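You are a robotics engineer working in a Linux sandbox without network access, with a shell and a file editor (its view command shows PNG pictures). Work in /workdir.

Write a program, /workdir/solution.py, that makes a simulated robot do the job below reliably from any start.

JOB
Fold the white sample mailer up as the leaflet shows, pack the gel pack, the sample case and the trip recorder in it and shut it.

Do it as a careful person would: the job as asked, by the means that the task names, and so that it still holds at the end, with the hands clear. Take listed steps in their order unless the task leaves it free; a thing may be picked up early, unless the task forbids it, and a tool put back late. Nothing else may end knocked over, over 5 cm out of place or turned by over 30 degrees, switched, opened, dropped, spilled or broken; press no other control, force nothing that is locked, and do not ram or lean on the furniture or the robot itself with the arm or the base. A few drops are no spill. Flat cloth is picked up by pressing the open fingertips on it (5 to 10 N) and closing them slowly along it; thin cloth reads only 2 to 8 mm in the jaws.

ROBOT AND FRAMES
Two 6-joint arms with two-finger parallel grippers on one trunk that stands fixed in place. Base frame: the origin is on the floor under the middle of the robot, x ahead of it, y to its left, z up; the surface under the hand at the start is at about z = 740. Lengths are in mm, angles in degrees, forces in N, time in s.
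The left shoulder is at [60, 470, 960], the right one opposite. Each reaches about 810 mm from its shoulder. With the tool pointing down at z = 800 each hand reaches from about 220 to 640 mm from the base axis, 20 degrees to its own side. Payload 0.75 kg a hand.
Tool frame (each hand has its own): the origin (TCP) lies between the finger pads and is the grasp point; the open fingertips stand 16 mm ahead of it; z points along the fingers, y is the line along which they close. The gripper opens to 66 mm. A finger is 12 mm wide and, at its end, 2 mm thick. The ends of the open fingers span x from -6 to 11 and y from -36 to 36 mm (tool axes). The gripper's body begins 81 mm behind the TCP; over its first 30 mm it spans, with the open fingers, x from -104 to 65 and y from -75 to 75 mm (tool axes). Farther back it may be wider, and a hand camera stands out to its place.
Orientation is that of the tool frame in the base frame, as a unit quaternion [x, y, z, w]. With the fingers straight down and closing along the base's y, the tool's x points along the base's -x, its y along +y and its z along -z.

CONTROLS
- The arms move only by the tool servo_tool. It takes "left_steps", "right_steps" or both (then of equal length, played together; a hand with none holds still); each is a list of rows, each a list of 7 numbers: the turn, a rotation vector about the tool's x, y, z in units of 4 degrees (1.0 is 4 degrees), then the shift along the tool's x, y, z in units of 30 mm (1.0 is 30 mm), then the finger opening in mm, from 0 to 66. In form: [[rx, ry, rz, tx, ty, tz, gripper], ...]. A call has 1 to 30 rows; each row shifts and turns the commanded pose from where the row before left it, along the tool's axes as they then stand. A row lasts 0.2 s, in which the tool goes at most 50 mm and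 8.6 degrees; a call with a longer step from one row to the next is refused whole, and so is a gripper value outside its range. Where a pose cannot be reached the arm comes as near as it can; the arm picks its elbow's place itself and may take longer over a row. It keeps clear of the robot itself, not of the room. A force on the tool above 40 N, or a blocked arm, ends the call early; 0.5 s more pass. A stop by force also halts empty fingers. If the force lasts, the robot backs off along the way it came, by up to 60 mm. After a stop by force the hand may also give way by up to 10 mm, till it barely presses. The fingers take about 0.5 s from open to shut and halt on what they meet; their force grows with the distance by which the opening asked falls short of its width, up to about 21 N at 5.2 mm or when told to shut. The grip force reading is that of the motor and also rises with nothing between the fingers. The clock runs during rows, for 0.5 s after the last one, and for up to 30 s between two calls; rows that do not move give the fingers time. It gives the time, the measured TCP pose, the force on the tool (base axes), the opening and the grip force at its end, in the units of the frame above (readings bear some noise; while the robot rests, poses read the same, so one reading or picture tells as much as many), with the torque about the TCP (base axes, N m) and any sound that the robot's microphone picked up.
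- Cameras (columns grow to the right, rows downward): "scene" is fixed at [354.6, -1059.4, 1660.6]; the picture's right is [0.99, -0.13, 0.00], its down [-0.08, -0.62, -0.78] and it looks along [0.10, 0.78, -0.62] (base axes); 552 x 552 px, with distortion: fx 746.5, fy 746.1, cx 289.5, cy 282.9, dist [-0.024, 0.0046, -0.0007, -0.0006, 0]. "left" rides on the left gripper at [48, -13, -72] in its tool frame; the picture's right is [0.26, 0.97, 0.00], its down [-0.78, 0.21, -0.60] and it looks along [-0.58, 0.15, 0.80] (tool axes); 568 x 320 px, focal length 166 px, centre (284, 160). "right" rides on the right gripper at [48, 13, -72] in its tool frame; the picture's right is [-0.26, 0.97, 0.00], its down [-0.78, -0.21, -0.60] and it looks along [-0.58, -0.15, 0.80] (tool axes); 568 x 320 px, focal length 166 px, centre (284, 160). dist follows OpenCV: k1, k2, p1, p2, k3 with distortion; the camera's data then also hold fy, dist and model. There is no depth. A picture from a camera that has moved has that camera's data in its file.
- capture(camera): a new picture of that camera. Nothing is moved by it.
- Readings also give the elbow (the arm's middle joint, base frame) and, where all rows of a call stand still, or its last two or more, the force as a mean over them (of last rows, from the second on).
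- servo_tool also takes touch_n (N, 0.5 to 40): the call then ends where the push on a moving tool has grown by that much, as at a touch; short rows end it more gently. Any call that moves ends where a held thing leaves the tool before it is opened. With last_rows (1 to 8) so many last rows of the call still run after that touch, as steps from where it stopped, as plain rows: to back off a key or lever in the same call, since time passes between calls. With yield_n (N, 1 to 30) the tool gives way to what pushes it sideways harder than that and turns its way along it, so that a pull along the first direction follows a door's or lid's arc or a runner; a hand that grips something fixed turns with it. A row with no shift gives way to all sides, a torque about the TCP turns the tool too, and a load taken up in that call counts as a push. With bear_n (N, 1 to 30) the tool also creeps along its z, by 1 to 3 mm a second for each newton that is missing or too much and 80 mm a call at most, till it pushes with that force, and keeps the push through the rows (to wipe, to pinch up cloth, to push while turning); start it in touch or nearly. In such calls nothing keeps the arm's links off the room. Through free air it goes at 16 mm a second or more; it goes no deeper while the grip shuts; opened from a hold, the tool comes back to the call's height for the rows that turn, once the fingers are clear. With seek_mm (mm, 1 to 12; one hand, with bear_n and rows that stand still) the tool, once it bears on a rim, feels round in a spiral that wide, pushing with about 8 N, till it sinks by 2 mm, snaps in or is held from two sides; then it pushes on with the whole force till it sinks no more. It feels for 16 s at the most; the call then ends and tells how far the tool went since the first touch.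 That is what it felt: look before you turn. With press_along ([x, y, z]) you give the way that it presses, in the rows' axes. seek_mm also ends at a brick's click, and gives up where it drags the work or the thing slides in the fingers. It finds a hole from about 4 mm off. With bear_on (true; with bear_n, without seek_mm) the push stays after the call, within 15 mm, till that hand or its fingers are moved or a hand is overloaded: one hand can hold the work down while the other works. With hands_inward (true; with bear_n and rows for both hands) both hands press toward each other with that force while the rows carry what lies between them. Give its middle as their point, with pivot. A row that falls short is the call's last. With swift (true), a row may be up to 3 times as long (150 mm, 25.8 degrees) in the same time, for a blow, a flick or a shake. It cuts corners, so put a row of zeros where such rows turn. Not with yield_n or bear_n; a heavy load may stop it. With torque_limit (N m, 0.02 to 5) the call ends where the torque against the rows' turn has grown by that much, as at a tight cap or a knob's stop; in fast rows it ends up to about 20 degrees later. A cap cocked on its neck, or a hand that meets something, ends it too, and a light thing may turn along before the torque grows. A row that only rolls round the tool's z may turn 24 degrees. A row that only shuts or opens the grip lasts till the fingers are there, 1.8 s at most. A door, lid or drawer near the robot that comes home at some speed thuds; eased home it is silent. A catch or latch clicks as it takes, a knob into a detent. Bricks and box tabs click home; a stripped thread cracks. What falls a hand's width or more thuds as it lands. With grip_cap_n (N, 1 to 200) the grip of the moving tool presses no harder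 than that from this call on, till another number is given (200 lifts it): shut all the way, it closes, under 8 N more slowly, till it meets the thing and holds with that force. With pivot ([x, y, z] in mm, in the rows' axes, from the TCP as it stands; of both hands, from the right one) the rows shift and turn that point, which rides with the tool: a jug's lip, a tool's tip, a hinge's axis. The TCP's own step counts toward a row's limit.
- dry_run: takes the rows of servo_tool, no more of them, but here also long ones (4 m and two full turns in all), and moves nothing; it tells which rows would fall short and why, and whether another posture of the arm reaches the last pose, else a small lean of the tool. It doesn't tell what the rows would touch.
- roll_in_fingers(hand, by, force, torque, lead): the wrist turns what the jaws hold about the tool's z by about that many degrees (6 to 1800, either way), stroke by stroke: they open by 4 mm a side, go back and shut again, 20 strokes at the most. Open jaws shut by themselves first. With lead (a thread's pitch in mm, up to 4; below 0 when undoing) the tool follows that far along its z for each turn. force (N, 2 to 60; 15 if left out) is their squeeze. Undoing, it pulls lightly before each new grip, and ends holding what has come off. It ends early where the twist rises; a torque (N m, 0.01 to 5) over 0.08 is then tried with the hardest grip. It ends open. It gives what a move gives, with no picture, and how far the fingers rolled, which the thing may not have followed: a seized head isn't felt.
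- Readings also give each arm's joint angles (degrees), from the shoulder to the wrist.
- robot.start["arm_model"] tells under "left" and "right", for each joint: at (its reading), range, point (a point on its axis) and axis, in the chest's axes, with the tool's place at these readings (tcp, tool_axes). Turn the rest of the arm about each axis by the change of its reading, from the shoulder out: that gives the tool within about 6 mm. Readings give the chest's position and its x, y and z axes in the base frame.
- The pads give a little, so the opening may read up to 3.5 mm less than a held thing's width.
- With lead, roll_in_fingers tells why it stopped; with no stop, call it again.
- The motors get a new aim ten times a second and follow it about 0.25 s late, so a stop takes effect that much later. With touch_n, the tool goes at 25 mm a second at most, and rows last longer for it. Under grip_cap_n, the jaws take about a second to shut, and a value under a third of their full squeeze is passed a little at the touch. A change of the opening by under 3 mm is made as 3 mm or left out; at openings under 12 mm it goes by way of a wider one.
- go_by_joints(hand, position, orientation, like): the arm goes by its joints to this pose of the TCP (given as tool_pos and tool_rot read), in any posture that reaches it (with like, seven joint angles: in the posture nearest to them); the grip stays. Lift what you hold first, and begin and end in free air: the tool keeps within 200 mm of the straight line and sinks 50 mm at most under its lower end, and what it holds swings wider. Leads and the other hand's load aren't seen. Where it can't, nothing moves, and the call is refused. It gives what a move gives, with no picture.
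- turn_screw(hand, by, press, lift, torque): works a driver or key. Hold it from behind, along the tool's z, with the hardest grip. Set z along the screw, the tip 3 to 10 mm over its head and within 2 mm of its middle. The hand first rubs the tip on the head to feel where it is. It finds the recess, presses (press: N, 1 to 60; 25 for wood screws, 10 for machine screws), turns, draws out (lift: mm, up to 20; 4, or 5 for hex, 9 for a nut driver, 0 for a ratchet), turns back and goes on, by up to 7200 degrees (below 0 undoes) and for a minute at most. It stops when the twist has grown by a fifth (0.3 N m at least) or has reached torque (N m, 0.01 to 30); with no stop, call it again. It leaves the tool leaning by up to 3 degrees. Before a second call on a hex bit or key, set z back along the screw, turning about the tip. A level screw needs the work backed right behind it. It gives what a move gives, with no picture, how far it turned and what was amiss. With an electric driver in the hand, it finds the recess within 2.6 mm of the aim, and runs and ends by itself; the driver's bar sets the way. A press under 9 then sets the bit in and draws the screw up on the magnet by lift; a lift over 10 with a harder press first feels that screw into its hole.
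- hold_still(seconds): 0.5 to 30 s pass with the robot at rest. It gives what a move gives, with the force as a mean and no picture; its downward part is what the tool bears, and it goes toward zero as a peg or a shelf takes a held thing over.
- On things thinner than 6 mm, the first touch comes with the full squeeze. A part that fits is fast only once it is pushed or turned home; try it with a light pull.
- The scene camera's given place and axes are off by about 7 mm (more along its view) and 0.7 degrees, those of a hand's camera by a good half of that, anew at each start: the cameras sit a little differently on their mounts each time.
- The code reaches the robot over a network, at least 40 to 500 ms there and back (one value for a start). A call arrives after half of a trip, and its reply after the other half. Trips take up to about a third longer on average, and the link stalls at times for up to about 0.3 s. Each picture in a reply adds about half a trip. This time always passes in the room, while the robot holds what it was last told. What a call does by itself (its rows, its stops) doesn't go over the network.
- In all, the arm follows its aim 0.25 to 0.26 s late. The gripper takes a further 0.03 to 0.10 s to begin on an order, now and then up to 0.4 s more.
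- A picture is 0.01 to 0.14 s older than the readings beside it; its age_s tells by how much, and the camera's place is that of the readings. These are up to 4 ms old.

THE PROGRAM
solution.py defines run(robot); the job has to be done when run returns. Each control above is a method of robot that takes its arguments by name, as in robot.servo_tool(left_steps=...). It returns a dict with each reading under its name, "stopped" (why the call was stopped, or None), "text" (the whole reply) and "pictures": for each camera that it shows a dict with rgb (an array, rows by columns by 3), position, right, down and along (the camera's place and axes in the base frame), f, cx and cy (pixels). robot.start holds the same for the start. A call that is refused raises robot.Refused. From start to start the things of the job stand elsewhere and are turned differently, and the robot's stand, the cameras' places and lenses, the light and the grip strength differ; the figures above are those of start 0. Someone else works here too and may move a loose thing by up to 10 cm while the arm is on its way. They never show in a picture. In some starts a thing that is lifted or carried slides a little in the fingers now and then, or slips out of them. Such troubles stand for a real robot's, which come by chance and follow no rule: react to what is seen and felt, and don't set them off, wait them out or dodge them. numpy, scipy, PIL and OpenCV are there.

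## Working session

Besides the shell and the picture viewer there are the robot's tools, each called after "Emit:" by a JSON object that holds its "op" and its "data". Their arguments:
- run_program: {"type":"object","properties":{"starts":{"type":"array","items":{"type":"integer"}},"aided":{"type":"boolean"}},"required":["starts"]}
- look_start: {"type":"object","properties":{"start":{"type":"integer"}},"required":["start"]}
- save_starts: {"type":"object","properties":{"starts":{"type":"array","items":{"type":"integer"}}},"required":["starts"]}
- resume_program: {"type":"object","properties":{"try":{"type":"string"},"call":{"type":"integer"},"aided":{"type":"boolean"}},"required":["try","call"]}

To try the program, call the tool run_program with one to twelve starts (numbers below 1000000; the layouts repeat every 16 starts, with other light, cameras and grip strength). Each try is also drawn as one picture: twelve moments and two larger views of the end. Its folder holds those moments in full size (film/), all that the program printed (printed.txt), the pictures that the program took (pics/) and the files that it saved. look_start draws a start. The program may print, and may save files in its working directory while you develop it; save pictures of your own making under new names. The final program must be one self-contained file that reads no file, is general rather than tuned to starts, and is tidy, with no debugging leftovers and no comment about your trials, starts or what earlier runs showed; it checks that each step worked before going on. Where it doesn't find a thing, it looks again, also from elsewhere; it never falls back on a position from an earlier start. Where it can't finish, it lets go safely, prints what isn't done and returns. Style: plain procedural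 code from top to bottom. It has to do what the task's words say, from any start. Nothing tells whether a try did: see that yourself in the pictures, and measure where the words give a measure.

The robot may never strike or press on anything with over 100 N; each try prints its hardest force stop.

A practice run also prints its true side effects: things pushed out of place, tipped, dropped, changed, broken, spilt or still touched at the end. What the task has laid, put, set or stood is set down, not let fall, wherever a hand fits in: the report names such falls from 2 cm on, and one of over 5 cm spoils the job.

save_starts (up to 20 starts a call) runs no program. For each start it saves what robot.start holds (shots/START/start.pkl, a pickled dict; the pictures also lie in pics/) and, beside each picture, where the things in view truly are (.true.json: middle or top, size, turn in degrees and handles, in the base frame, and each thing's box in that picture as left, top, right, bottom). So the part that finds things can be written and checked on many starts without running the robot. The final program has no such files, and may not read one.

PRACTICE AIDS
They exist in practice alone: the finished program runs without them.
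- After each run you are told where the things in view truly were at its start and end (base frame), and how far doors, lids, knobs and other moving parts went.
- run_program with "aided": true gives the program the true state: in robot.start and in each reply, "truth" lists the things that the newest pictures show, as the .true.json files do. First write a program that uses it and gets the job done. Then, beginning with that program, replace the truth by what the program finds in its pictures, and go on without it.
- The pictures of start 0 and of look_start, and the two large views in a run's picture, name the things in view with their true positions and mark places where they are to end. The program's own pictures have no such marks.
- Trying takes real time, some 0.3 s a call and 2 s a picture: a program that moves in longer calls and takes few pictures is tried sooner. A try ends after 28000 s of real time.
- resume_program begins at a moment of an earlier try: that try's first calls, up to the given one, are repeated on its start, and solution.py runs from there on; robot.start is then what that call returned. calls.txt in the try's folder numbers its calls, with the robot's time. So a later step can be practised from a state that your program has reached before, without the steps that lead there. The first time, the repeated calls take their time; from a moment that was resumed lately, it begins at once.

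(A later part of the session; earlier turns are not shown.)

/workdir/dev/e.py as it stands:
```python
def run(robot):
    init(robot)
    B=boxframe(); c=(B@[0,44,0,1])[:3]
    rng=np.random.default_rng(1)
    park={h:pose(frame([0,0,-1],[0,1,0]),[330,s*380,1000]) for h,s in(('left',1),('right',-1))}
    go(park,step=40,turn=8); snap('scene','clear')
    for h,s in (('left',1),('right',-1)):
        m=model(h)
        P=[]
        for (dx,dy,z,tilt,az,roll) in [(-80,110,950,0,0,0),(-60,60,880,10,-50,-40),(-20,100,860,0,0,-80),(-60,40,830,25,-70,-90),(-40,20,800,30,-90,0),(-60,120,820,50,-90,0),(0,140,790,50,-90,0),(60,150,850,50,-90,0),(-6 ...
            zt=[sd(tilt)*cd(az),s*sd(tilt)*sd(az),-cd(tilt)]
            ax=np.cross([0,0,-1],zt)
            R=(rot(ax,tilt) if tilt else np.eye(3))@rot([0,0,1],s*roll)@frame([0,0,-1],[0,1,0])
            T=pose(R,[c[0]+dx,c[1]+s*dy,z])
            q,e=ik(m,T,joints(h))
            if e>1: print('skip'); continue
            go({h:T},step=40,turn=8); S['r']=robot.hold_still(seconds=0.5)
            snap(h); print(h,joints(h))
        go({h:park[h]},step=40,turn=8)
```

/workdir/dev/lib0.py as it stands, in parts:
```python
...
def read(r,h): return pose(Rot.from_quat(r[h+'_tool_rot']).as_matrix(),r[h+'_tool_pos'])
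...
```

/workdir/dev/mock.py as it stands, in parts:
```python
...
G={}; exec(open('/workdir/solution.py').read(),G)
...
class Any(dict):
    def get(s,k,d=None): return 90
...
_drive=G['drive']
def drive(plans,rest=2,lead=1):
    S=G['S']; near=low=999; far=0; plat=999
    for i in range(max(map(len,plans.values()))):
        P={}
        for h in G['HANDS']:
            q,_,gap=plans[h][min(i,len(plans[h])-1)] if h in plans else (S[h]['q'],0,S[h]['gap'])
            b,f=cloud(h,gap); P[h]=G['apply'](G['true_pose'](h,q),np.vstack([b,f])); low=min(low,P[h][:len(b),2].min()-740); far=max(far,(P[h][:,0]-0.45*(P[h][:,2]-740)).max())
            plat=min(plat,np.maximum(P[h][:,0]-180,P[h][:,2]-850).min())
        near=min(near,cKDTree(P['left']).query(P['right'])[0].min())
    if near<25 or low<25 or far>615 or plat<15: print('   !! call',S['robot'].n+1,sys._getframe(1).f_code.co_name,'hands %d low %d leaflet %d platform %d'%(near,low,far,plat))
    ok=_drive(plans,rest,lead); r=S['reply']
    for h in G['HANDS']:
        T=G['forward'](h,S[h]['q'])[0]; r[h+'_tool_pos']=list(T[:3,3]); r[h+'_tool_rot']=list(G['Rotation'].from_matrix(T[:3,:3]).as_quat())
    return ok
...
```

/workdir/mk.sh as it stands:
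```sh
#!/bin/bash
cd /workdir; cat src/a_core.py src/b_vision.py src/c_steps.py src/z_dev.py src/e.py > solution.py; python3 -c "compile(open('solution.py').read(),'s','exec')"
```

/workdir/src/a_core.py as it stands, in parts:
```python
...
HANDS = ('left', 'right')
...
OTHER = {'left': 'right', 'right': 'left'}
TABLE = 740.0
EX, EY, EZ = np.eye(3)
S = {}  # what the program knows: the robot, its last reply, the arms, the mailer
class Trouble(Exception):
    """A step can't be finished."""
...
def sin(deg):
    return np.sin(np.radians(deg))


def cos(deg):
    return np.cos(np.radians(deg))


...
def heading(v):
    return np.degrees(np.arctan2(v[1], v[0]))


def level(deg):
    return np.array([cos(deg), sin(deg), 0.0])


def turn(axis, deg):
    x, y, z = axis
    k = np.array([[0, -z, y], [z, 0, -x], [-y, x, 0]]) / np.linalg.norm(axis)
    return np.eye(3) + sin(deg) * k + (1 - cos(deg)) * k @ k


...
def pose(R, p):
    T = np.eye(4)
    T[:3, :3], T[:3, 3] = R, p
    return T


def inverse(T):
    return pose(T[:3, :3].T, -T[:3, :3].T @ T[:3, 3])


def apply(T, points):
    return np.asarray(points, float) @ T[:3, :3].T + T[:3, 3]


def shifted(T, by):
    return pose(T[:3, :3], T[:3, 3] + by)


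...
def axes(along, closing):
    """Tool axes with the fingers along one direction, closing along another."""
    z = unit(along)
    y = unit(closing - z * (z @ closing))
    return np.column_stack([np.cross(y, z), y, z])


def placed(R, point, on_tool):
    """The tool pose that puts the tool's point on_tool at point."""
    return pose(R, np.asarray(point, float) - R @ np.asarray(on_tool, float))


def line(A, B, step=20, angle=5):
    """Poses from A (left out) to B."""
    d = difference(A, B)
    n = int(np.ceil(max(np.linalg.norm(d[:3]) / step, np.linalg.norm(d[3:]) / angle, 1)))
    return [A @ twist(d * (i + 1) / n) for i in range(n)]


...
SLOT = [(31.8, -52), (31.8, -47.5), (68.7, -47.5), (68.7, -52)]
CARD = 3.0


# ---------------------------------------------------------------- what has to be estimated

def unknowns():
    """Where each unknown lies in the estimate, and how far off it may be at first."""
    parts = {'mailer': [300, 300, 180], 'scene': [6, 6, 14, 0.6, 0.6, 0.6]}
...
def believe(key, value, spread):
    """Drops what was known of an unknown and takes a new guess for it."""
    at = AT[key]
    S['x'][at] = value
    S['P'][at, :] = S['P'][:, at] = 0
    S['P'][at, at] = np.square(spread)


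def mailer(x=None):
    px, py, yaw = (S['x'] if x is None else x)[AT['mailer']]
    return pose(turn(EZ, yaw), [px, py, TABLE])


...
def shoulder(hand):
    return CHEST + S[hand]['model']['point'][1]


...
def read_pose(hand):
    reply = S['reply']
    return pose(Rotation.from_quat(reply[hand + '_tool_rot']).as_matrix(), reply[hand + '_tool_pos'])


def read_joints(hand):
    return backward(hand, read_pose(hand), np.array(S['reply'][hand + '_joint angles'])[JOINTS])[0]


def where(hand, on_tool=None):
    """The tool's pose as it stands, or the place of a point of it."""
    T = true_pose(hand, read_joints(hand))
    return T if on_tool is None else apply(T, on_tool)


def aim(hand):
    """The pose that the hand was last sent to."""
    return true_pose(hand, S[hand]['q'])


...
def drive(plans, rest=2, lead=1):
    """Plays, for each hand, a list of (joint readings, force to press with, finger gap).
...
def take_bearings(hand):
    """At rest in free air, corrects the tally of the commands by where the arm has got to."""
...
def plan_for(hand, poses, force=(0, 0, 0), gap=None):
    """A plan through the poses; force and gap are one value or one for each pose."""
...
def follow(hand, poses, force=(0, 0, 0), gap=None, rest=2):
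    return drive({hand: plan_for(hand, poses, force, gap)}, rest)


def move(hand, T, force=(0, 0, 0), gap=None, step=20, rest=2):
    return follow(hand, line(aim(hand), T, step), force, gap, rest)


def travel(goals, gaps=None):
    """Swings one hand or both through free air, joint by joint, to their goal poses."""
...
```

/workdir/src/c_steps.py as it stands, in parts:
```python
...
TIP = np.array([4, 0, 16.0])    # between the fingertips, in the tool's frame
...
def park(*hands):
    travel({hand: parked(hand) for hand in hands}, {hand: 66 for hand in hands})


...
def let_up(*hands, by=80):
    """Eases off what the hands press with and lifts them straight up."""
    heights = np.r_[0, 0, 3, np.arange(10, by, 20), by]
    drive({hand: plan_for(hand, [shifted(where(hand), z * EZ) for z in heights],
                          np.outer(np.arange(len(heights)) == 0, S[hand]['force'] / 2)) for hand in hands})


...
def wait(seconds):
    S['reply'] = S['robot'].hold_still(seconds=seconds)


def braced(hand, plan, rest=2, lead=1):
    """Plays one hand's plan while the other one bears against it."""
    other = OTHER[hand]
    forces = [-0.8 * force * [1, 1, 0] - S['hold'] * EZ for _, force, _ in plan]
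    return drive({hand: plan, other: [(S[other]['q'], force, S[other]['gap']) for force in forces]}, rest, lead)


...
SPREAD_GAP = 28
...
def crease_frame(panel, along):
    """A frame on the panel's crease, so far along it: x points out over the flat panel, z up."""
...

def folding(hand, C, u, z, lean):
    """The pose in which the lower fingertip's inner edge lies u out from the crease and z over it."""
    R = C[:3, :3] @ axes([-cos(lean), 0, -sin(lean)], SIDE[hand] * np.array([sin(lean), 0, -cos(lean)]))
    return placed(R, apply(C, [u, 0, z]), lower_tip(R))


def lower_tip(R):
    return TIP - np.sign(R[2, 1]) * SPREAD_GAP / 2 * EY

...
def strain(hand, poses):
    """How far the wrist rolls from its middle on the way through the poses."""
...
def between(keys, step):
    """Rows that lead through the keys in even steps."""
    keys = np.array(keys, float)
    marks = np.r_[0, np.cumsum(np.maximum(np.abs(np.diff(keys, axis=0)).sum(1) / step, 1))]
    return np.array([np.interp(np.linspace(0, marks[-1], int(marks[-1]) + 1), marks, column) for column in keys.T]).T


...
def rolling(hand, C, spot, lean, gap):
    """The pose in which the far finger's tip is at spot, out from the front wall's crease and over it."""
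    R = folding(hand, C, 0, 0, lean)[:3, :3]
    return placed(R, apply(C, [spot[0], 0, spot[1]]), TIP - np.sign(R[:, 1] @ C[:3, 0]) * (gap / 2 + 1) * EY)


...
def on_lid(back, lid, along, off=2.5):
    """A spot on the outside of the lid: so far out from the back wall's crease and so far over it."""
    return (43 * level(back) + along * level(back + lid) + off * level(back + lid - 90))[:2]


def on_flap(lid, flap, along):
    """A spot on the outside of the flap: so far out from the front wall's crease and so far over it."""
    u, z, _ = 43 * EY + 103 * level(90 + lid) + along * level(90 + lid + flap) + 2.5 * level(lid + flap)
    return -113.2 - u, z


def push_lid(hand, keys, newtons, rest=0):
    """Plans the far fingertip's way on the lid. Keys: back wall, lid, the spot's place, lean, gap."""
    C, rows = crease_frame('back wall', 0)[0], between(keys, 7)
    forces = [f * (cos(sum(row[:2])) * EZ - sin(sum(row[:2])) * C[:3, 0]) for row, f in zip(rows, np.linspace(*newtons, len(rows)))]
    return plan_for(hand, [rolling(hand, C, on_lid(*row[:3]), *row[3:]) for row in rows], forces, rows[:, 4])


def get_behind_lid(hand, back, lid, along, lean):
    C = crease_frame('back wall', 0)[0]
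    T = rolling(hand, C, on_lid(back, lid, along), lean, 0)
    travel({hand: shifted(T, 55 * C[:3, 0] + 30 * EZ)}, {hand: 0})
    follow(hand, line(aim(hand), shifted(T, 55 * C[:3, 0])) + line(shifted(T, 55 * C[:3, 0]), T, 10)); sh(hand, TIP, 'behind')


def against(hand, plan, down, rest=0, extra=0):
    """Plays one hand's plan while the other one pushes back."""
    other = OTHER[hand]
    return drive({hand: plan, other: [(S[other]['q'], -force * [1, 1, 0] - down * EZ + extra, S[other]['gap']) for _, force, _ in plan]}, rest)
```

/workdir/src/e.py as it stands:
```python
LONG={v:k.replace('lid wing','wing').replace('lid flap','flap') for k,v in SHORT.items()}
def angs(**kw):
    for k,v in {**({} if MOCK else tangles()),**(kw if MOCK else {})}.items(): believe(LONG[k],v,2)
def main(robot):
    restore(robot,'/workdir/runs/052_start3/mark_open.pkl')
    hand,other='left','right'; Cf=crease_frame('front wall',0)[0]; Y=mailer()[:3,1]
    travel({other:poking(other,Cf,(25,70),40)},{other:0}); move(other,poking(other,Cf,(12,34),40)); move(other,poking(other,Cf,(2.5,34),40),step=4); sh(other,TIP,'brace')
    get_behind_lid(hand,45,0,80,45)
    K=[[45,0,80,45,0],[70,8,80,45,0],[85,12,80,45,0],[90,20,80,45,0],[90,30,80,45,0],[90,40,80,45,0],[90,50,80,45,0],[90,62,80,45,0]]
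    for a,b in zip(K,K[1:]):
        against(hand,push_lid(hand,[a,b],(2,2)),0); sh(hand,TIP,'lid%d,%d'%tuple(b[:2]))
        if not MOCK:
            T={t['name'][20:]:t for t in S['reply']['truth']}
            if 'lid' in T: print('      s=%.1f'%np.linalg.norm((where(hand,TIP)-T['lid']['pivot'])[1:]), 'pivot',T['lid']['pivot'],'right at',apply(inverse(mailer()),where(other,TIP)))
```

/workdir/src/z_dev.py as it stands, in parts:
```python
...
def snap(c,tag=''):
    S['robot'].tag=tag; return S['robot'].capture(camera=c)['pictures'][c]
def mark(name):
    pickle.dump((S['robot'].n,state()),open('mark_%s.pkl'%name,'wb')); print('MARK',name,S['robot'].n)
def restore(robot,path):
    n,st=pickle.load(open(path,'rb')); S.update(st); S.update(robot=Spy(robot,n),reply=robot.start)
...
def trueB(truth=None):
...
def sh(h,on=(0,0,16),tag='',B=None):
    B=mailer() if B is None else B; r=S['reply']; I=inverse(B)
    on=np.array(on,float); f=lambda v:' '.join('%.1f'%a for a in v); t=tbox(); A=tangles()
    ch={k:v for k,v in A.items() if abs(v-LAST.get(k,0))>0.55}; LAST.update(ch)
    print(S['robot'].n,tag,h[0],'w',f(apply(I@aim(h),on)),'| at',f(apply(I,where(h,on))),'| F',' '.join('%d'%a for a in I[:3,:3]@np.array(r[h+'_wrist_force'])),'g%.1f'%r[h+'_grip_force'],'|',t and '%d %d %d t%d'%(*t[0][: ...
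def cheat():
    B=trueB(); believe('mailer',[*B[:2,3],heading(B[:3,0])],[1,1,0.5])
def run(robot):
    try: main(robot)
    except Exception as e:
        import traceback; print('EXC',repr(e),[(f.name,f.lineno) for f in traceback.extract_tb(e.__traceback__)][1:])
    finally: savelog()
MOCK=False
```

View /workdir/v/a.png

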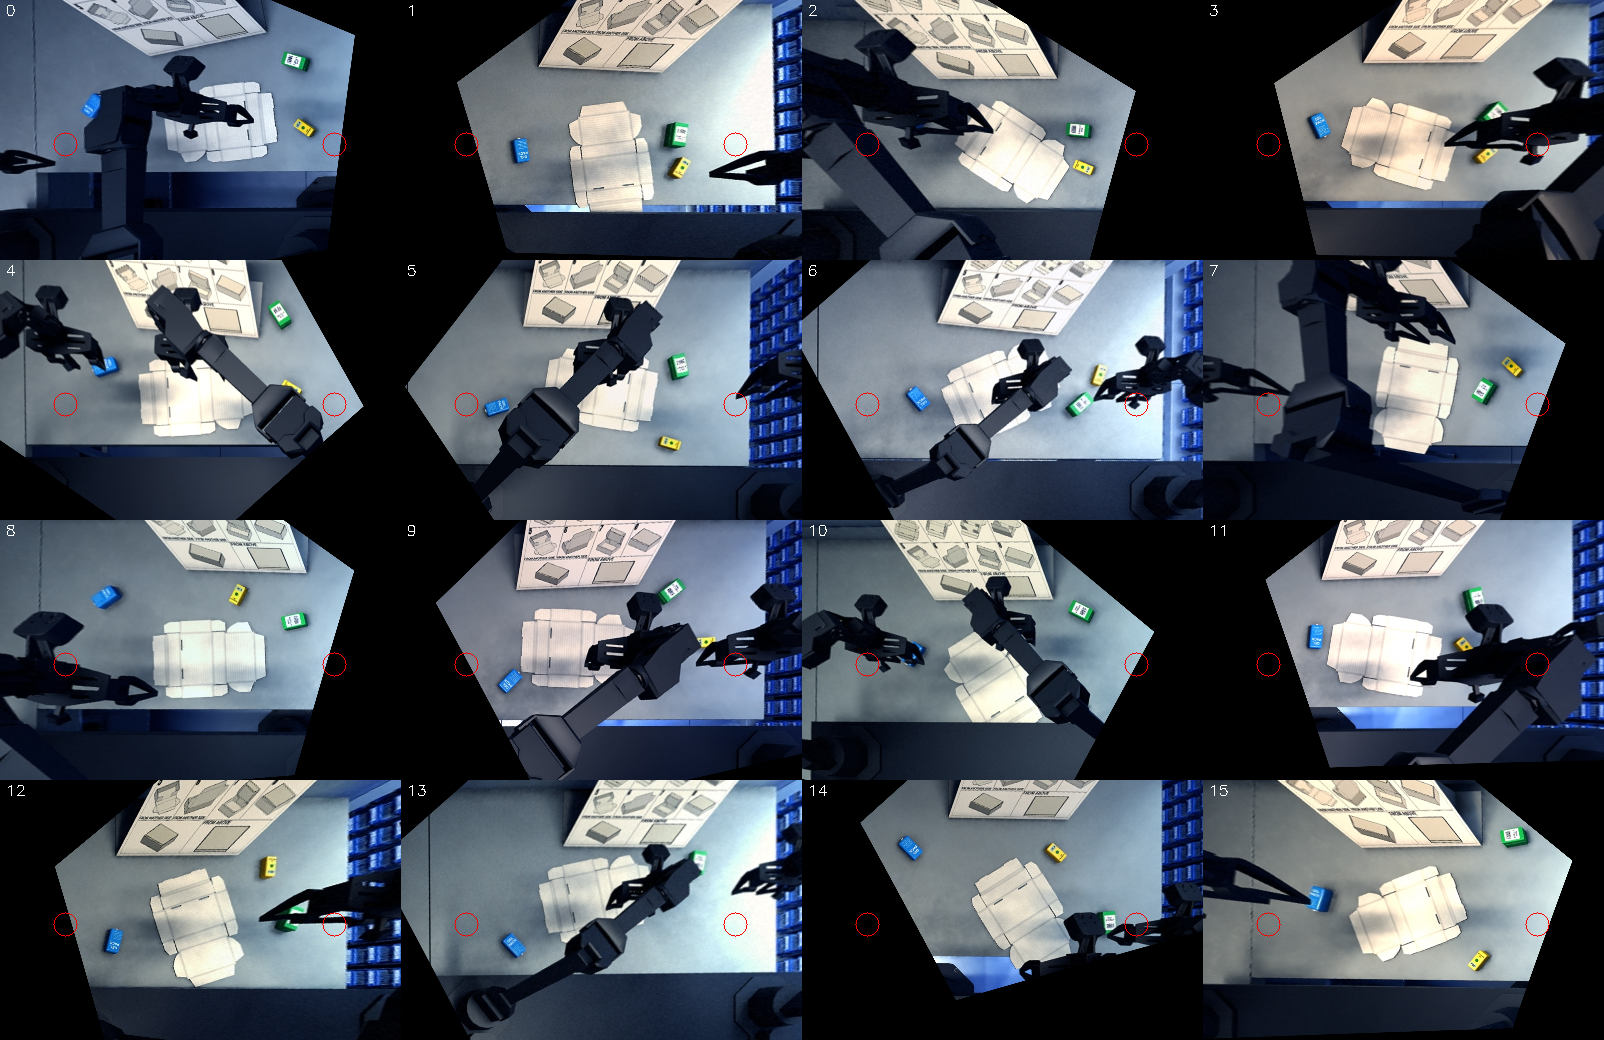

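```bash
cd /workdir; python3 - <<'E'
s=open('src/c_steps.py').read()
i=s.index('def against(')
s=s[:i]+'''def against(hand, plan, down=0, rest=0, extra=0):
    """Plays one hand's plan while the other one pushes back."""
    other = OTHER[hand]
    return drive({hand: plan, other: [(S[other]['q'], -force * [1, 1, 0] - down * EZ + extra, S[other]['gap']) for _, force, _ in plan]}, rest)


def claw_front_wall(hand):
    """Presses on the wall top with one fingertip, with the other one in front of the wall."""
    C, gap = crease_frame('front wall', 0)[0], 14
    T = rolling(hand, C, (-5.5, 45.5), 38, gap)
    travel({hand: shifted(T, 50 * EZ + 20 * C[:3, 0])}, {hand: gap})
    S['hold'] = 16
    follow(hand, [shifted(T, z * EZ) for z in (35, 20, 10, 5, 2, 0, 0, 0)], np.outer([0, 0, 0, 0, 0.1, 0.4, 0.7, 1], -S['hold'] * EZ))
    sh(hand, TIP, 'claw')


# ---------------------------------------------------------------- moving the things

def grips_on(name):
    """Ways to take a thing across its width, in its own frame, the upright ones first."""
    height = THINGS[name]['size'][2]
    return [placed(turn(EZ, flip) @ turn(EY, tilt) @ axes(-EZ, EY), [0, 0, max(height - 13, 7)], TIP)
            for tilt in (0, 10, -10, 18, -18, 28, -28) for flip in (0, 180)]


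def reaches(hand, T, margin=8):
    """Whether the hand comes to T and over it, with some room to spare."""
    away = margin * level(heading(T[:3, 3] - shoulder(hand)))
    return strain(hand, [shifted(T, 60 * EZ + away), shifted(T, away)]) < 160


def pick(hand, name, grip):
    T, width = S['things'][name] @ grip, THINGS[name]['size'][1]
    travel({hand: shifted(T, 60 * EZ)}, {hand: 66})
    move(hand, T, step=14)
    follow(hand, [T] * 2, gap=0); sh(hand, TIP, 'picked %.1f' % S['reply'][hand + '_finger_gap'])
    follow(hand, [shifted(T, z * EZ) for z in (5, 15, 30)])
    return holds(hand, name)


def holds(hand, name):
    return abs(S['reply'][hand + '_finger_gap'] + 1.5 - THINGS[name]['size'][1]) < 5


def put(hand, name, T):
    follow(hand, line(aim(hand), shifted(T, 8 * EZ), 14) + [shifted(T, z * EZ) for z in (4, 1, 0)]); sh(hand, TIP, 'over')
    follow(hand, [T], -2 * EZ); sh(hand, TIP, 'put')
    follow(hand, [T] * 3, gap=THINGS[name]['size'][1] + 6)
    follow(hand, [shifted(T, -d * T[:3, 2]) for d in (5, 15, 30, 50, 70)])


def pack(hand, name):
    length = THINGS[name]['size'][0]
    goal = mailer() @ pose(turn(EZ, 90), [THINGS[name]['place'], 48 - length / 2, CARD])
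    for grip in grips_on(name):
        for T in (goal @ grip, goal @ pose(turn(EZ, 180), 0) @ grip):
            camera_back, lean = T[:3, 0] @ mailer()[:3, 1] > 0, -T[:3, 2] @ mailer()[:3, 1]
            if reaches(hand, T) and reaches(hand, S['things'][name] @ grip) and -0.35 < lean < (0.2 if camera_back else -0.1):
                break
        else:
            continue
        break
    else:
        raise Trouble('no grip')
    print('grip', grip[:3, 2], camera_back, lean)
    pick(hand, name, grip)
    height = 175 if hand == 'left' else 65
    move(hand, shifted(aim(hand), (height - 30) * EZ), step=30)
    travel({hand: shifted(T, height * EZ)})
    move(hand, shifted(T, 55 * EZ)); take_bearings(hand)
    put(hand, name, T)
    move(hand, shifted(aim(hand), (height - 60) * EZ), step=30)
'''
open('src/c_steps.py','w').write(s)
s=open('src/a_core.py').read()
s=s.replace('''CARD = 3.0
''','''CARD = 3.0

# in the order of packing: length, width and height, and the place across the mailer's floor
THINGS = {'gel pack': {'size': (83, 44, 22), 'place': -48},
          'sample case': {'size': (78, 44, 24), 'place': 48},
          'trip recorder': {'size': (68, 32, 18), 'place': 0}}
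''')
open('src/a_core.py','w').write(s)
s=open('src/z_dev.py').read()
s=s.replace("def run(robot):","""def things(tag=''):
    I=inverse(trueB()) if not MOCK else np.eye(4)
    print(tag,[(t['name'][:4],apply(I,t['centre']).round(1).tolist(),round(t['yaw']),t['tilt']) for t in S['reply'].get('truth') or [] if t['name'] in THINGS])
def run(robot):""")
open('src/z_dev.py','w').write(s)
s=open('src/e.py').read()
i=s.index('def main')
s=s[:i]+'''def main(robot):
    restore(robot,'/workdir/runs/052_start3/mark_open.pkl')
    S['things']={n:pose(turn(EZ,a+90),[x,y,TABLE]) for n,(x,y,a) in zip(THINGS,((458,293,-65),(498,-301,46),(362,-284,-139)))}
    pack('left','gel pack'); park('left'); things()
    pack('right','sample case'); things()
    pack('right','trip recorder'); park('right'); things(); cheat(); mark('packed')
    shut()
def shut():
    hand,other='left','right'; Cf=crease_frame('front wall',0)[0]; Y=mailer()[:3,1]
    claw_front_wall(other)
    get_behind_lid(hand,43,0,82,45)
    K=[[43,0,82,45,0],[75,8,80,45,0],[90,20,78,45,0],[90,45,76,45,0],[90,63,76,45,0]]
    for a,b in zip(K,K[1:]):
        braced(hand,push_lid(hand,[a,b],(2,2)),0); sh(hand,TIP,'lid%d,%d'%tuple(b[:2]))
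    drive({hand:[(S[hand]['q'],-3*EZ,0)],other:[(S[other]['q'],f*EZ,14) for f in (-8,-3,0)]}); sh(other,TIP,'eased'); mark('lowered')
    T=where(other); follow(other,[shifted(T,z*EZ-d*Y) for z,d in ((3,2),(5,12),(8,25),(20,32),(40,30))],gap=14); sh(other,TIP,'away'); sh(hand,TIP,'   ')
'''
open('src/e.py','w').write(s)
E
./mk.sh; python3 dev/mock.py 3 2>&1 | tail -30
```

```text
grip [ 0.2  0.  -1. ] True 0.17364817766693033
EXC Trouble('the left hand does not reach [377. -47. 943.]') [('main', 1292), ('pack', 1217), ('travel', 393)]
time 9 calls 5
```

```bash
cd /workdir; python3 - <<'E'
s=open('dev/mock.py').read()
s=s.replace("def drive(plans,rest=2,lead=1):\n    S=G['S']; near=low=999; far=0; plat=999\n","""def card():
    out=[]
    for n,T in G['panel_poses'](G['S']['x']).items():
        o=np.array(G['PANELS'][n][3],float); g=np.stack(np.meshgrid(*[np.linspace(a,b,int((b-a)/5)+2) for a,b in zip(o.min(0)+.1,o.max(0)-.1)]),-1).reshape(-1,2)
        g=g[G['inside'](g,o)]; out.append(G['apply'](G['mailer']()@T,np.c_[g,np.full(len(g),1.5)]))
    return cKDTree(np.vstack(out))
def drive(plans,rest=2,lead=1):
    S=G['S']; near=low=999; far=0; plat=999; tree=card(); bc=fc=999; who=sys._getframe(1).f_code.co_name
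""")
s=s.replace("            plat=min(","""            if h in plans:
                d=tree.query(P[h])[0]; bc=min(bc,d[:len(b)].min()); fc=min(fc,d[len(b):].min())
            plat=min(""")
s=s.replace("if near<25 or low<25 or far>615 or plat<15: print('   !! call',S['robot'].n+1,sys._getframe(1).f_code.co_name,'hands %d low %d leaflet %d platform %d'%(near,low,far,plat))",
"if near<25 or low<25 or far>615 or plat<15 or bc<15 or (who=='travel' and fc<15): print('   !! call',S['robot'].n+1,who,sys._getframe(2).f_code.co_name,'hands %d low %d leaflet %d platform %d body-card %d fingers-card %d'%(near,low,far,plat,bc,fc))")
open('dev/mock.py','w').write(s)
s=open('src/c_steps.py').read()
i=s.index("    height = 175 if hand")
s=s[:i]+'''    over = shifted(T, 60 * EZ)
    if hand == 'left':
        way = level(heading(T[:3, 3] - shoulder(hand)))
        over = pose(turn(np.cross(way, EZ), 12) @ T[:3, :3], T[:3, 3] + 185 * EZ)
    move(hand, shifted(aim(hand), (over[2, 3] - aim(hand)[2, 3]) * EZ), step=30)
    travel({hand: over})
    move(hand, shifted(T, 55 * EZ), step=25)
    put(hand, name, T)
    move(hand, over, step=30)
'''
open('src/c_steps.py','w').write(s)
s=open('src/e.py').read()
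s=s.replace("    S['things']=","    [believe(k,v,2) for k,v in {'back wall':47,'lid':5,'flap':57,'front wall':90,'wall top':90,'inner wall':90,'left wing':92,'right wing':92}.items()]\n    S['things']=")
open('src/e.py','w').write(s)
E
./mk.sh; python3 dev/mock.py 3 2>&1 | tail -30
```

```text
grip [ 0.2  0.  -1. ] True 0.17364817766693033
   !! call 246 follow put hands 118 low 77 leaflet 410 platform 85 body-card 12 fingers-card 9
   !! call 247 follow put hands 126 low 77 leaflet 410 platform 85 body-card 12 fingers-card 9
   !! call 248 follow put hands 126 low 77 leaflet 410 platform 85 body-card 12 fingers-card 4
   !! call 249 follow put hands 125 low 82 leaflet 407 platform 85 body-card 12 fingers-card 6
 [('gel ', [458.0, 293.0, 751.0], -65, 0), ('samp', [498.0, -301.0, 752.0], 46, 0), ('trip', [362.0, -284.0, 749.0], -139, 0)]
grip [-0.2  0.  -1. ] True -0.17364817766693033
 [('gel ', [458.0, 293.0, 751.0], -65, 0), ('samp', [498.0, -301.0, 752.0], 46, 0), ('trip', [362.0, -284.0, 749.0], -139, 0)]
grip [ 0.  0. -1.] True 0.0
 [('gel ', [458.0, 293.0, 751.0], -65, 0), ('samp', [498.0, -301.0, 752.0], 46, 0), ('trip', [362.0, -284.0, 749.0], -139, 0)]
MARK packed 278
   !! call 284 braced shut hands 106 low 34 leaflet 511 platform 179 body-card 2 fingers-card 2
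   !! call 285 braced shut hands 72 low 34 leaflet 511 platform 180 body-card 0 fingers-card 2
   !! call 286 braced shut hands 51 low 34 leaflet 511 platform 180 body-card 3 fingers-card 2
   !! call 287 shut main hands 51 low 34 leaflet 511 platform 180 body-card 14 fingers-card 2
MARK lowered 287
time 109 calls 50
```

Emit:
{"op": "resume_program", "data": {"try": "052_start3", "call": 238, "aided": true}}

```text
start 3: the program ran to its end; ended at 758 s after 51 calls; force stops 0; side effects: mailer lid is still touched; picture: runs/054_start3/film.png
truly, at the start (base frame, mm): white sample mailer middle [391.0, -35.0, 741.0], turned -17.0 degrees; gel pack middle [458.0, 293.0, 751.0], turned -65.0 degrees; white sample mailer inside top [391.0, -33.0, 743.0], turned -17.0 degrees; sample case middle [498.0, -301.0, 752.0], turned 46.0 degrees; trip recorder middle [362.0, -284.0, 749.0], turned -139.0 degrees; white sample mailer left back ear middle [305.0, 72.0, 741.0], turned to 0.0 degrees (shut 90.0, open 0.0); white sample mailer inner wall middle [354.0, -157.0, 741.0], turned to 0.0 degrees (shut 90.0, open 0.0); white sample mailer left lid wing middle [337.0, 142.0, 741.0], turned to 0.0 degrees (shut 90.0, open 0.0); white sample mailer wall top middle [361.0, -134.0, 741.0], turned to -0.0 degrees (shut 90.0, open 0.0); white sample mailer back wall middle [413.0, 40.0, 741.0], turned to -0.0 degrees (shut 90.0, open 0.0); white sample mailer front wall middle [368.0, -110.0, 741.0], turned to -0.0 degrees (shut 90.0, open 0.0); white sample mailer lid middle [434.0, 110.0, 741.0], turned to -0.0 degrees (shut 90.0, open 0.0); white sample mailer left side middle [282.0, -2.0, 741.0], turned to 0.0 degrees (shut 90.0, open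 0.0); white sample mailer right front ear middle [476.0, -144.0, 741.0], turned to -0.0 degrees (shut 90.0, open 0.0); white sample mailer lid flap middle [454.0, 176.0, 741.0], turned to 0.0 degrees (shut 90.0, open 0.0); white sample mailer left front ear middle [259.0, -79.0, 741.0], turned to -0.0 degrees (shut 90.0, open 0.0)
truly, at the end (base frame, mm): white sample mailer middle [431.0, -53.0, 741.0], turned 2.0 degrees; gel pack middle [376.0, -45.0, 754.0], turned -178.0 degrees; white sample mailer inside top [431.0, -51.0, 743.0], turned 2.0 degrees; sample case middle [483.0, -45.0, 755.0], turned -179.0 degrees; trip recorder middle [428.0, -39.0, 752.0], turned -179.0 degrees; white sample mailer lid middle [431.0, -42.0, 809.0], turned to 61.1 degrees (shut 90.0, open 0.0); white sample mailer lid flap middle [432.0, -103.0, 826.0], turned to 53.1 degrees (shut 90.0, open 0.0); white sample mailer wall top middle [432.0, -106.0, 785.0], turned to 89.8 degrees (shut 90.0, open 0.0); white sample mailer front wall middle [433.0, -110.0, 763.0], turned to 89.3 degrees (shut 90.0, open 0.0); white sample mailer back wall middle [429.0, 4.0, 763.0], turned to 90.6 degrees (shut 90.0, open 0.0); white sample mailer right side middle [523.0, -50.0, 763.0], turned to 89.1 degrees (shut 90.0, open 0.0); white sample mailer left side middle [339.0, -55.0, 763.0], turned to 89.3 degrees (shut 90.0, open 0.0); mailer leaflet middle [777.0, -69.0, 873.0], turned -89.0 degrees
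truly, parts that move: white sample mailer left back ear turns from 90 (shut) to 0 (open) degrees: 0 at the start, 0 to 0 on the way, 0 at the end; white sample mailer inner wall turns from 90 (shut) to 0 (open) degrees: 0 at the start, 0 to 89.3 on the way, 89.3 at the end; white sample mailer left lid wing turns from 90 (shut) to 0 (open) degrees: 0 at the start, 0 to 0 on the way, 0 at the end; white sample mailer wall top turns from 90 (shut) to 0 (open) degrees: -0 at the start, -0 to 90 on the way, 89.8 at the end; white sample mailer back wall turns from 90 (shut) to 0 (open) degrees: -0 at the start, -0 to 90.6 on the way, 90.6 at the end; white sample mailer front wall turns from 90 (shut) to 0 (open) degrees: -0 at the start, -0 to 89.3 on the way, 89.3 at the end; white sample mailer lid turns from 90 (shut) to 0 (open) degrees: -0 at the start, -0 to 61.1 on the way, 61.1 at the end; white sample mailer left side turns from 90 (shut) to 0 (open) degrees: 0 at the start, 0 to 89.3 on the way, 89.3 at the end
grip [ 0.2  0.  -1. ] True 0.17364817766693033
241 picked 43.1 l w 39.6 343.3 9.0 | at 38.9 343.7 7.4 | F -2 1 -1 g25.2 | 425 -51 1 t0 flap=57.1 lid=5.1 wR=91.6 top=90.0 front=89.3 inner=89.0 back=46.6 beR=86.1 sL=89.3 sR=89.6
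   miss left [ 2.1 -0.2  6.5  0.   0.7  0. ]
246 over l w -48.0 6.5 12.0 | at -47.1 8.3 9.9 | F -8 13 1 g25.0 | 425 -51 1 t0 
247 put l w -48.0 6.5 12.0 | at -47.0 8.3 10.0 | F -5 7 1 g24.8 | 425 -51 1 t0 
 [('gel ', [-47.1, 9.3, 14.0], -179, 0), ('samp', [69.5, -251.7, 12.0], 46, 0), ('trip', [-66.2, -232.4, 9.0], -139, 0)]
grip [-0.2  0.  -1. ] True -0.17364817766693033
255 picked 43.3 r w 67.8 -251.4 11.0 | at 67.0 -252.0 10.9 | F 0 0 0 g25.1 | 424 -51 1 t0 
   miss right [-3.4  0.7  4.5  0.3 -0.5  0.1]
261 over r w 48.0 9.0 14.0 | at 48.6 7.9 14.8 | F -2 -3 0 g24.6 | 424 -51 1 t0 
262 put r w 48.0 9.0 14.0 | at 48.1 7.1 12.9 | F -7 -6 1 g24.8 | 424 -51 1 t0 
 [('gel ', [-50.3, 10.7, 14.0], -179, 0), ('samp', [46.7, 7.4, 15.0], -179, 0), ('trip', [-72.2, -230.8, 9.0], -139, 0)]
grip [ 0.  0. -1.] True 0.0
268 picked 31.0 r w -67.9 -231.7 7.0 | at -68.4 -230.9 8.2 | F -3 -1 0 g25.2 | 428 -51 1 t0 sR=89.0
273 over r w -0.0 14.0 10.0 | at 0.8 13.7 13.1 | F -10 -11 2 g24.5 | 428 -51 1 t0 
274 put r w -0.0 14.0 10.0 | at -0.0 13.1 10.9 | F -5 -6 3 g24.8 | 428 -51 1 t0 
 [('gel ', [-54.3, 9.8, 14.0], -178, 0), ('samp', [52.7, 7.2, 15.0], -180, 0), ('trip', [-2.1, 14.6, 12.0], -179, 0)]
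MARK packed 278
280 claw r w -0.0 -56.0 40.7 | at -1.5 -55.4 37.9 | F -3 0 14 g6.5 | 428 -51 1 t0 
282 behind l w -0.0 150.4 84.2 | at 0.3 151.3 82.7 | F 1 -1 -1 g19.3 | 428 -52 1 t0 
283 lid75,8 l w -0.0 80.7 121.4 | at -2.6 80.2 120.3 | F -8 7 1 g19.4 | 428 -52 1 t0 lid=7.6 back=74.9 beR=88.3
284 lid90,20 l w 0.0 33.0 117.9 | at 0.2 33.6 114.0 | F -8 9 2 g19.6 | 428 -52 1 t2 lid=15.8 back=90.6 beR=90.0
285 lid90,45 l w -0.0 5.3 99.3 | at 2.9 7.9 96.0 | F -7 9 4 g19.2 | 428 -52 1 t2 lid=42.4
286 lid90,63 l w -0.0 -9.3 80.5 | at 4.0 -4.5 78.9 | F -9 14 9 g19.1 | 429 -54 1 t1 lid=59.8 flap=55.9
287 STOP stopped in row 5 (right hand): the held thing left the tool; the commanded pose is now the measured one
288 eased r w -0.0 -56.0 40.7 | at 1.5 -56.9 39.3 | F 1 0 -1 g25.1 | 431 -54 2 t1 lid=60.5 flap=53.0
MARK lowered 288
289 away r w 1.4 -86.9 79.3 | at -0.2 -87.2 76.9 | F 0 0 -2 g0.0 | 431 -53 2 t0 lid=61.1
289     l w -0.0 -9.3 80.5 | at 5.3 -4.4 78.3 | F 0 0 1 g19.7 | 431 -53 2 t0
```

```bash
cd /workdir; python3 - <<'E'
s=open('src/c_steps.py').read()
s=s.replace('''def folding(hand, C, u, z, lean):''','''def folding(hand, C, u, z, lean, gap=SPREAD_GAP):''')
s=s.replace('''    return placed(R, apply(C, [u, 0, z]), lower_tip(R))


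def lower_tip(R):
    return TIP - np.sign(R[2, 1]) * SPREAD_GAP / 2 * EY''','''    return placed(R, apply(C, [u, 0, z]), lower_tip(R, gap))


def lower_tip(R, gap=SPREAD_GAP):
    return TIP - np.sign(R[2, 1]) * gap / 2 * EY''')
s=s.replace("+ 2.5 * level(lid + flap)","+ 1.5 * level(lid + flap)")
open('src/c_steps.py','w').write(s)
s=open('src/e.py').read()
i=s.index('def main')
s=s[:i]+'''def main(robot):
    restore(robot,'/workdir/runs/054_start3/mark_lowered.pkl'); S['robot'].n=289
    for h in HANDS: S[h].update(q=read_joints(h),command=read_pose(h)) if h=='right' and not MOCK else None
    cheat(); believe('back wall',90,2); believe('lid',61,2)
    hand,other='left','right'; Cf=crease_frame('front wall',0)[0]; Cb=crease_frame('back wall',0)[0]; Y=mailer()[:3,1]
    def at(l,f,e=24,lean=52): return folding(other,Cf,*on_flap(l,f,e),lean)
    lo=lower_tip(at(61,57)); lb=lower_tip(folding(hand,Cb,0,0,40),40)
    follow(other,line(aim(other),folding(other,Cf,35,100,52))+line(folding(other,Cf,35,100,52),at(52,57)),gap=SPREAD_GAP); sh(other,lo,'ready')
    follow(other,line(aim(other),at(63,57),4),-1.5*EZ); sh(other,lo,'on flap')
    T=aim(hand); follow(hand,[shifted(T,-d*T[:3,2]) for d in (0,5,15,30)]); sh(hand,TIP,'left off')
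    B=lambda u,z:folding(hand,Cb,u,z,40,40)
    follow(hand,line(aim(hand),B(25,60))+line(B(25,60),B(12,36),12)+[B(u,36) for u in (8,5,2.5,1.5)],gap=40); sh(hand,lb,'brace'); mark('braced')
    def go(keys,down):
        rows=between(keys,4)
        F=[np.clip((f-54)/38,0,1.15)*260/24*(-sin(90+l+f)*Y+cos(90+l+f)*EZ*0.3)-down*EZ for l,f in rows]
        against(other,plan_for(other,[at(l,f) for l,f in rows],F),1); sh(other,lo,'flap %d %d'%tuple(rows[-1])); sh(hand,lb,'   ')
    go([[63,57],[63,75]],1); go([[63,75],[64,90]],0); go([[64,90],[67,98]],0); go([[67,98],[69,105]],2); mark('over')
    go([[69,105],[73,104]],3); go([[73,104],[77,101]],3); mark('in')
'''
open('src/e.py','w').write(s)
E
./mk.sh; python3 dev/mock.py 3 2>&1 | tail -30
```

```text
MARK braced 293
MARK over 297
MARK in 299
time 16 calls 10
```

Emit:
{"op": "resume_program", "data": {"try": "054_start3", "call": 289, "aided": true}}

```text
start 3: the program ran to its end; ended at 775 s after 10 calls; force stops 0; side effects: mailer back is still touched; mailer lid is still touched; mailer flap is still touched; picture: runs/055_start3/film.png
truly, at the start (base frame, mm): white sample mailer middle [391.0, -35.0, 741.0], turned -17.0 degrees; gel pack middle [458.0, 293.0, 751.0], turned -65.0 degrees; white sample mailer inside top [391.0, -33.0, 743.0], turned -17.0 degrees; sample case middle [498.0, -301.0, 752.0], turned 46.0 degrees; trip recorder middle [362.0, -284.0, 749.0], turned -139.0 degrees; white sample mailer left back ear middle [305.0, 72.0, 741.0], turned to 0.0 degrees (shut 90.0, open 0.0); white sample mailer inner wall middle [354.0, -157.0, 741.0], turned to 0.0 degrees (shut 90.0, open 0.0); white sample mailer left lid wing middle [337.0, 142.0, 741.0],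 turned to 0.0 degrees (shut 90.0, open 0.0); white sample mailer wall top middle [361.0, -134.0, 741.0], turned to -0.0 degrees (shut 90.0, open 0.0); white sample mailer back wall middle [413.0, 40.0, 741.0], turned to -0.0 degrees (shut 90.0, open 0.0); white sample mailer front wall middle [368.0, -110.0, 741.0], turned to -0.0 degrees (shut 90.0, open 0.0); white sample mailer lid middle [434.0, 110.0, 741.0], turned to -0.0 degrees (shut 90.0, open 0.0); white sample mailer left side middle [282.0, -2.0, 741.0], turned to 0.0 degrees (shut 90.0, open 0.0); white sample mailer right front ear middle [476.0, -144.0, 741.0], turned to -0.0 degrees (shut 90.0, open 0.0); white sample mailer lid flap middle [454.0, 176.0, 741.0], turned to 0.0 degrees (shut 90.0, open 0.0); white sample mailer left front ear middle [259.0, -79.0, 741.0], turned to -0.0 degrees (shut 90.0, open 0.0)
truly, at the end (base frame, mm): white sample mailer middle [425.0, -66.0, 741.0], turned 2.0 degrees; gel pack middle [369.0, -57.0, 754.0], turned -177.0 degrees; white sample mailer inside top [424.0, -64.0, 743.0], turned 2.0 degrees; sample case middle [477.0, -56.0, 755.0], turned -179.0 degrees; trip recorder middle [422.0, -50.0, 752.0], turned -178.0 degrees; white sample mailer lid flap middle [425.0, -69.0, 846.0], turned to 154.1 degrees (shut 90.0, open 0.0); white sample mailer lid middle [424.0, -40.0, 824.0], turned to 44.6 degrees (shut 90.0, open 0.0); white sample mailer wall top middle [426.0, -120.0, 785.0], turned to 89.8 degrees (shut 90.0, open 0.0); white sample mailer back wall middle [423.0, -8.0, 763.0], turned to 86.0 degrees (shut 90.0, open 0.0); white sample mailer inner wall middle [426.0, -116.0, 763.0], turned to 89.3 degrees (shut 90.0, open 0.0); white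 sample mailer front wall middle [426.0, -123.0, 763.0], turned to 89.3 degrees (shut 90.0, open 0.0); white sample mailer left back ear middle [355.0, -15.0, 763.0], turned to 89.2 degrees (shut 90.0, open 0.0); white sample mailer right lid wing middle [511.0, -51.0, 815.0], turned to 91.5 degrees (shut 90.0, open 0.0); white sample mailer right side middle [516.0, -63.0, 763.0], turned to 89.1 degrees (shut 90.0, open 0.0); white sample mailer left side middle [333.0, -69.0, 763.0], turned to 89.3 degrees (shut 90.0, open 0.0); mailer leaflet middle [777.0, -69.0, 873.0], turned -89.0 degrees
truly, parts that move: white sample mailer left back ear turns from 90 (shut) to 0 (open) degrees: 0 at the start, 0 to 89.2 on the way, 89.2 at the end; white sample mailer inner wall turns from 90 (shut) to 0 (open) degrees: 0 at the start, 0 to 89.3 on the way, 89.3 at the end; white sample mailer left lid wing turns from 90 (shut) to 0 (open) degrees: 0 at the start, 0 to 0 on the way, 0 at the end; white sample mailer wall top turns from 90 (shut) to 0 (open) degrees: -0 at the start, -0 to 90 on the way, 89.8 at the end; white sample mailer back wall turns from 90 (shut) to 0 (open) degrees: -0 at the start, -0 to 90.6 on the way, 86 at the end; white sample mailer front wall turns from 90 (shut) to 0 (open) degrees: -0 at the start, -0 to 89.3 on the way, 89.3 at the end; white sample mailer lid turns from 90 (shut) to 0 (open) degrees: -0 at the start, -0 to 61.2 on the way, 44.6 at the end; white sample mailer left side turns from 90 (shut) to 0 (open) degrees: 0 at the start, 0 to 89.3 on the way, 89.3 at the end
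290 ready r w -0.0 -47.7 101.5 | at 0.5 -47.7 104.5 | F 0 0 0 g0.2 | 431 -53 2 t0 lid=61.1 flap=53.1 top=89.8 back=90.6 wR=91.5 inner=89.3 front=89.3 beR=90.0 sR=89.1 sL=89.3
291 on flap r w -0.0 -56.7 80.6 | at 0.5 -57.9 82.1 | F 3 1 0 g0.1 | 431 -53 2 t0 flap=58.2
292 left off l w -2.1 13.0 101.7 | at -2.4 14.7 96.2 | F 1 0 -3 g19.4 | 431 -54 1 t0 flap=72.4 lid=56.4 back=88.7 beR=89.4
293 brace l w -0.0 58.1 37.5 | at 0.6 57.9 39.5 | F -2 1 1 g0.1 | 431 -54 1 t0 
MARK braced 293
294 flap 63 75 r w -0.0 -52.3 74.4 | at 0.7 -49.9 79.0 | F -6 -8 3 g0.0 | 431 -57 2 t0 flap=112.0 lid=53.1 back=83.8
294     l w -0.0 58.1 37.5 | at 0.0 57.5 39.1 | F -5 10 1 g0.7 | 431 -57 2 t0 
295 flap 64 90 r w -0.0 -47.8 68.7 | at -6.0 -36.3 74.6 | F -6 -10 5 g0.0 | 428 -62 2 t0 flap=154.0 lid=47.3 back=85.3
295     l w -0.0 58.1 37.5 | at -4.0 51.5 41.9 | F 2 6 -3 g0.1 | 428 -62 2 t0 
296 flap 67 98 r w -0.0 -45.9 61.9 | at -6.4 -33.2 69.9 | F -7 -11 5 g0.0 | 428 -63 2 t0 flap=156.1 lid=43.6 back=86.9
296     l w -0.0 58.1 37.5 | at -4.0 50.3 43.1 | F 1 8 -3 g0.1 | 428 -63 2 t0 
297 flap 69 105 r w -0.0 -43.6 57.7 | at -7.1 -32.1 64.2 | F -7 -13 5 g0.0 | 427 -64 2 t0 flap=154.9 lid=42.7
297     l w -0.0 58.1 37.5 | at -4.8 49.6 43.2 | F 5 3 -1 g0.1 | 427 -64 2 t0 
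MARK over 297
298 flap 73 104 r w -0.0 -44.7 50.7 | at -9.2 -31.0 56.2 | F 1 -3 5 g0.0 | 426 -65 2 t0 lid=43.6
298     l w -0.0 58.1 37.5 | at -5.7 48.5 43.2 | F 3 4 0 g0.0 | 426 -65 2 t0 
299 flap 77 101 r w -0.0 -46.1 43.7 | at -10.8 -30.9 48.9 | F 1 -4 6 g0.0 | 425 -66 2 t0 flap=154.1 lid=44.6 back=86.0
299     l w -0.0 58.1 37.5 | at -7.5 47.8 43.3 | F 4 3 0 g0.1 | 425 -66 2 t0 
MARK in 299
```

```bash
cd /workdir
python3 - <<'E'
s=open('src/c_steps.py').read()
s=s.replace("S['hold'] = 16","S['hold'] = 20")
open('src/c_steps.py','w').write(s)
s=open('src/e.py').read()
i=s.index('def main')
s=s[:i]+'''def main(robot):
    restore(robot,'/workdir/runs/054_start3/mark_packed.pkl')
    hand,other='left','right'; Cf=crease_frame('front wall',0)[0]; Cb=crease_frame('back wall',0)[0]; Y=mailer()[:3,1]
    claw_front_wall(other)
    G=62; s=53
    T=rolling(hand,Cb,on_lid(43,0,s),42,G); up=TIP-np.sign(T[:3,1]@Cb[:3,0])*G/2*EY
    travel({hand:shifted(T,65*Y+30*EZ)},{hand:G}); follow(hand,line(aim(hand),shifted(T,65*Y))+line(shifted(T,65*Y),T,10)); sh(hand,up,'behind')
    believe('back wall',90,2); believe('lid',60,2)
    K=[[43,0,s,42,G],[88,10,s,42,G],[90,30,s,42,G],[90,52,s,45,G]]
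    for a,b,f in zip(K,K[1:],((1,2.5),(2.5,4),(4,4))):
        braced(hand,push_lid(hand,[a,b],f),0); sh(hand,up,'lid%d,%d'%tuple(b[:2]))
    T=where(other); way=[shifted(T,z*EZ-d*Y) for z,d in ((0,0),(0,0),(3,2),(5,12),(8,25),(12,40))]
    drive({hand:[(S[hand]['q'],-5*EZ,G)],other:plan_for(other,way,np.outer([-8,0,0,0,0,0],EZ))}); sh(hand,up,'alone')
    def lid(a,b,lean): return [rolling(hand,Cb,on_lid(90,l,s),e,G) for l,e in zip(np.linspace(a,b,5),np.linspace(*lean,5))]
    def shoe(u,z): return rolling(other,Cf,(u,z),60,12)
    tip=TIP-np.sign(shoe(0,0)[:3,1]@Cf[:3,0])*6*EY
    drive({hand:plan_for(hand,lid(52,66,(45,54)),-5*EZ),other:plan_for(other,line(aim(other),shoe(30,49),10))}); sh(hand,up,'down'); sh(other,tip,'ready'); mark('ready')
    for us,f in (((24,18,12),1),((8,4),3),((0,-3),4)):
        against(other,plan_for(other,[shoe(u,49) for u in us],f*Y),5); sh(other,tip,'shoe'); sh(hand,up,'   ')
    against(other,plan_for(other,[shoe(-3,45.5)]*2,4*Y-2*EZ),5); sh(other,tip,'landed')
    against(other,plan_for(other,[shoe(u,45) for u in (-6,-9,-10,-10)],9*Y-2*EZ),5); sh(other,tip,'home'); sh(hand,up,'   '); mark('shoed')
    for a,b in ((66,71),(71,77)):
        drive({hand:plan_for(hand,lid(a,b,(54,54)),-9*Y-7*EZ),other:[(S[other]['q'],9*Y-2*EZ,12)]},rest=0); sh(hand,up,'press'); sh(other,tip,'   ')
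    T=where(other); way=[shifted(T,z*EZ-d*Y) for z,d in ((0,0),(2,2),(4,10),(6,25),(12,40))]
    drive({hand:[(S[hand]['q'],-6*EZ,G)],other:plan_for(other,way)}); sh(hand,up,'captured'); mark('captured')
    follow(hand,lid(77,91,(54,60)),-8*EZ); sh(hand,up,'shut'); wait(5)
    let_up(hand); sh(hand,up,'off'); park(hand); park(other); wait(20); sh(hand,up,'end'); snap('scene')
'''
open('src/e.py','w').write(s)
E
./mk.sh; python3 dev/mock.py 3 2>&1 | tail -30
```

```text
MARK ready 287
MARK shoed 292
MARK captured 295
   !! call 300 travel park hands 395 low 98 leaflet 488 platform 85 body-card 76 fingers-card 4
time 41 calls 21
```

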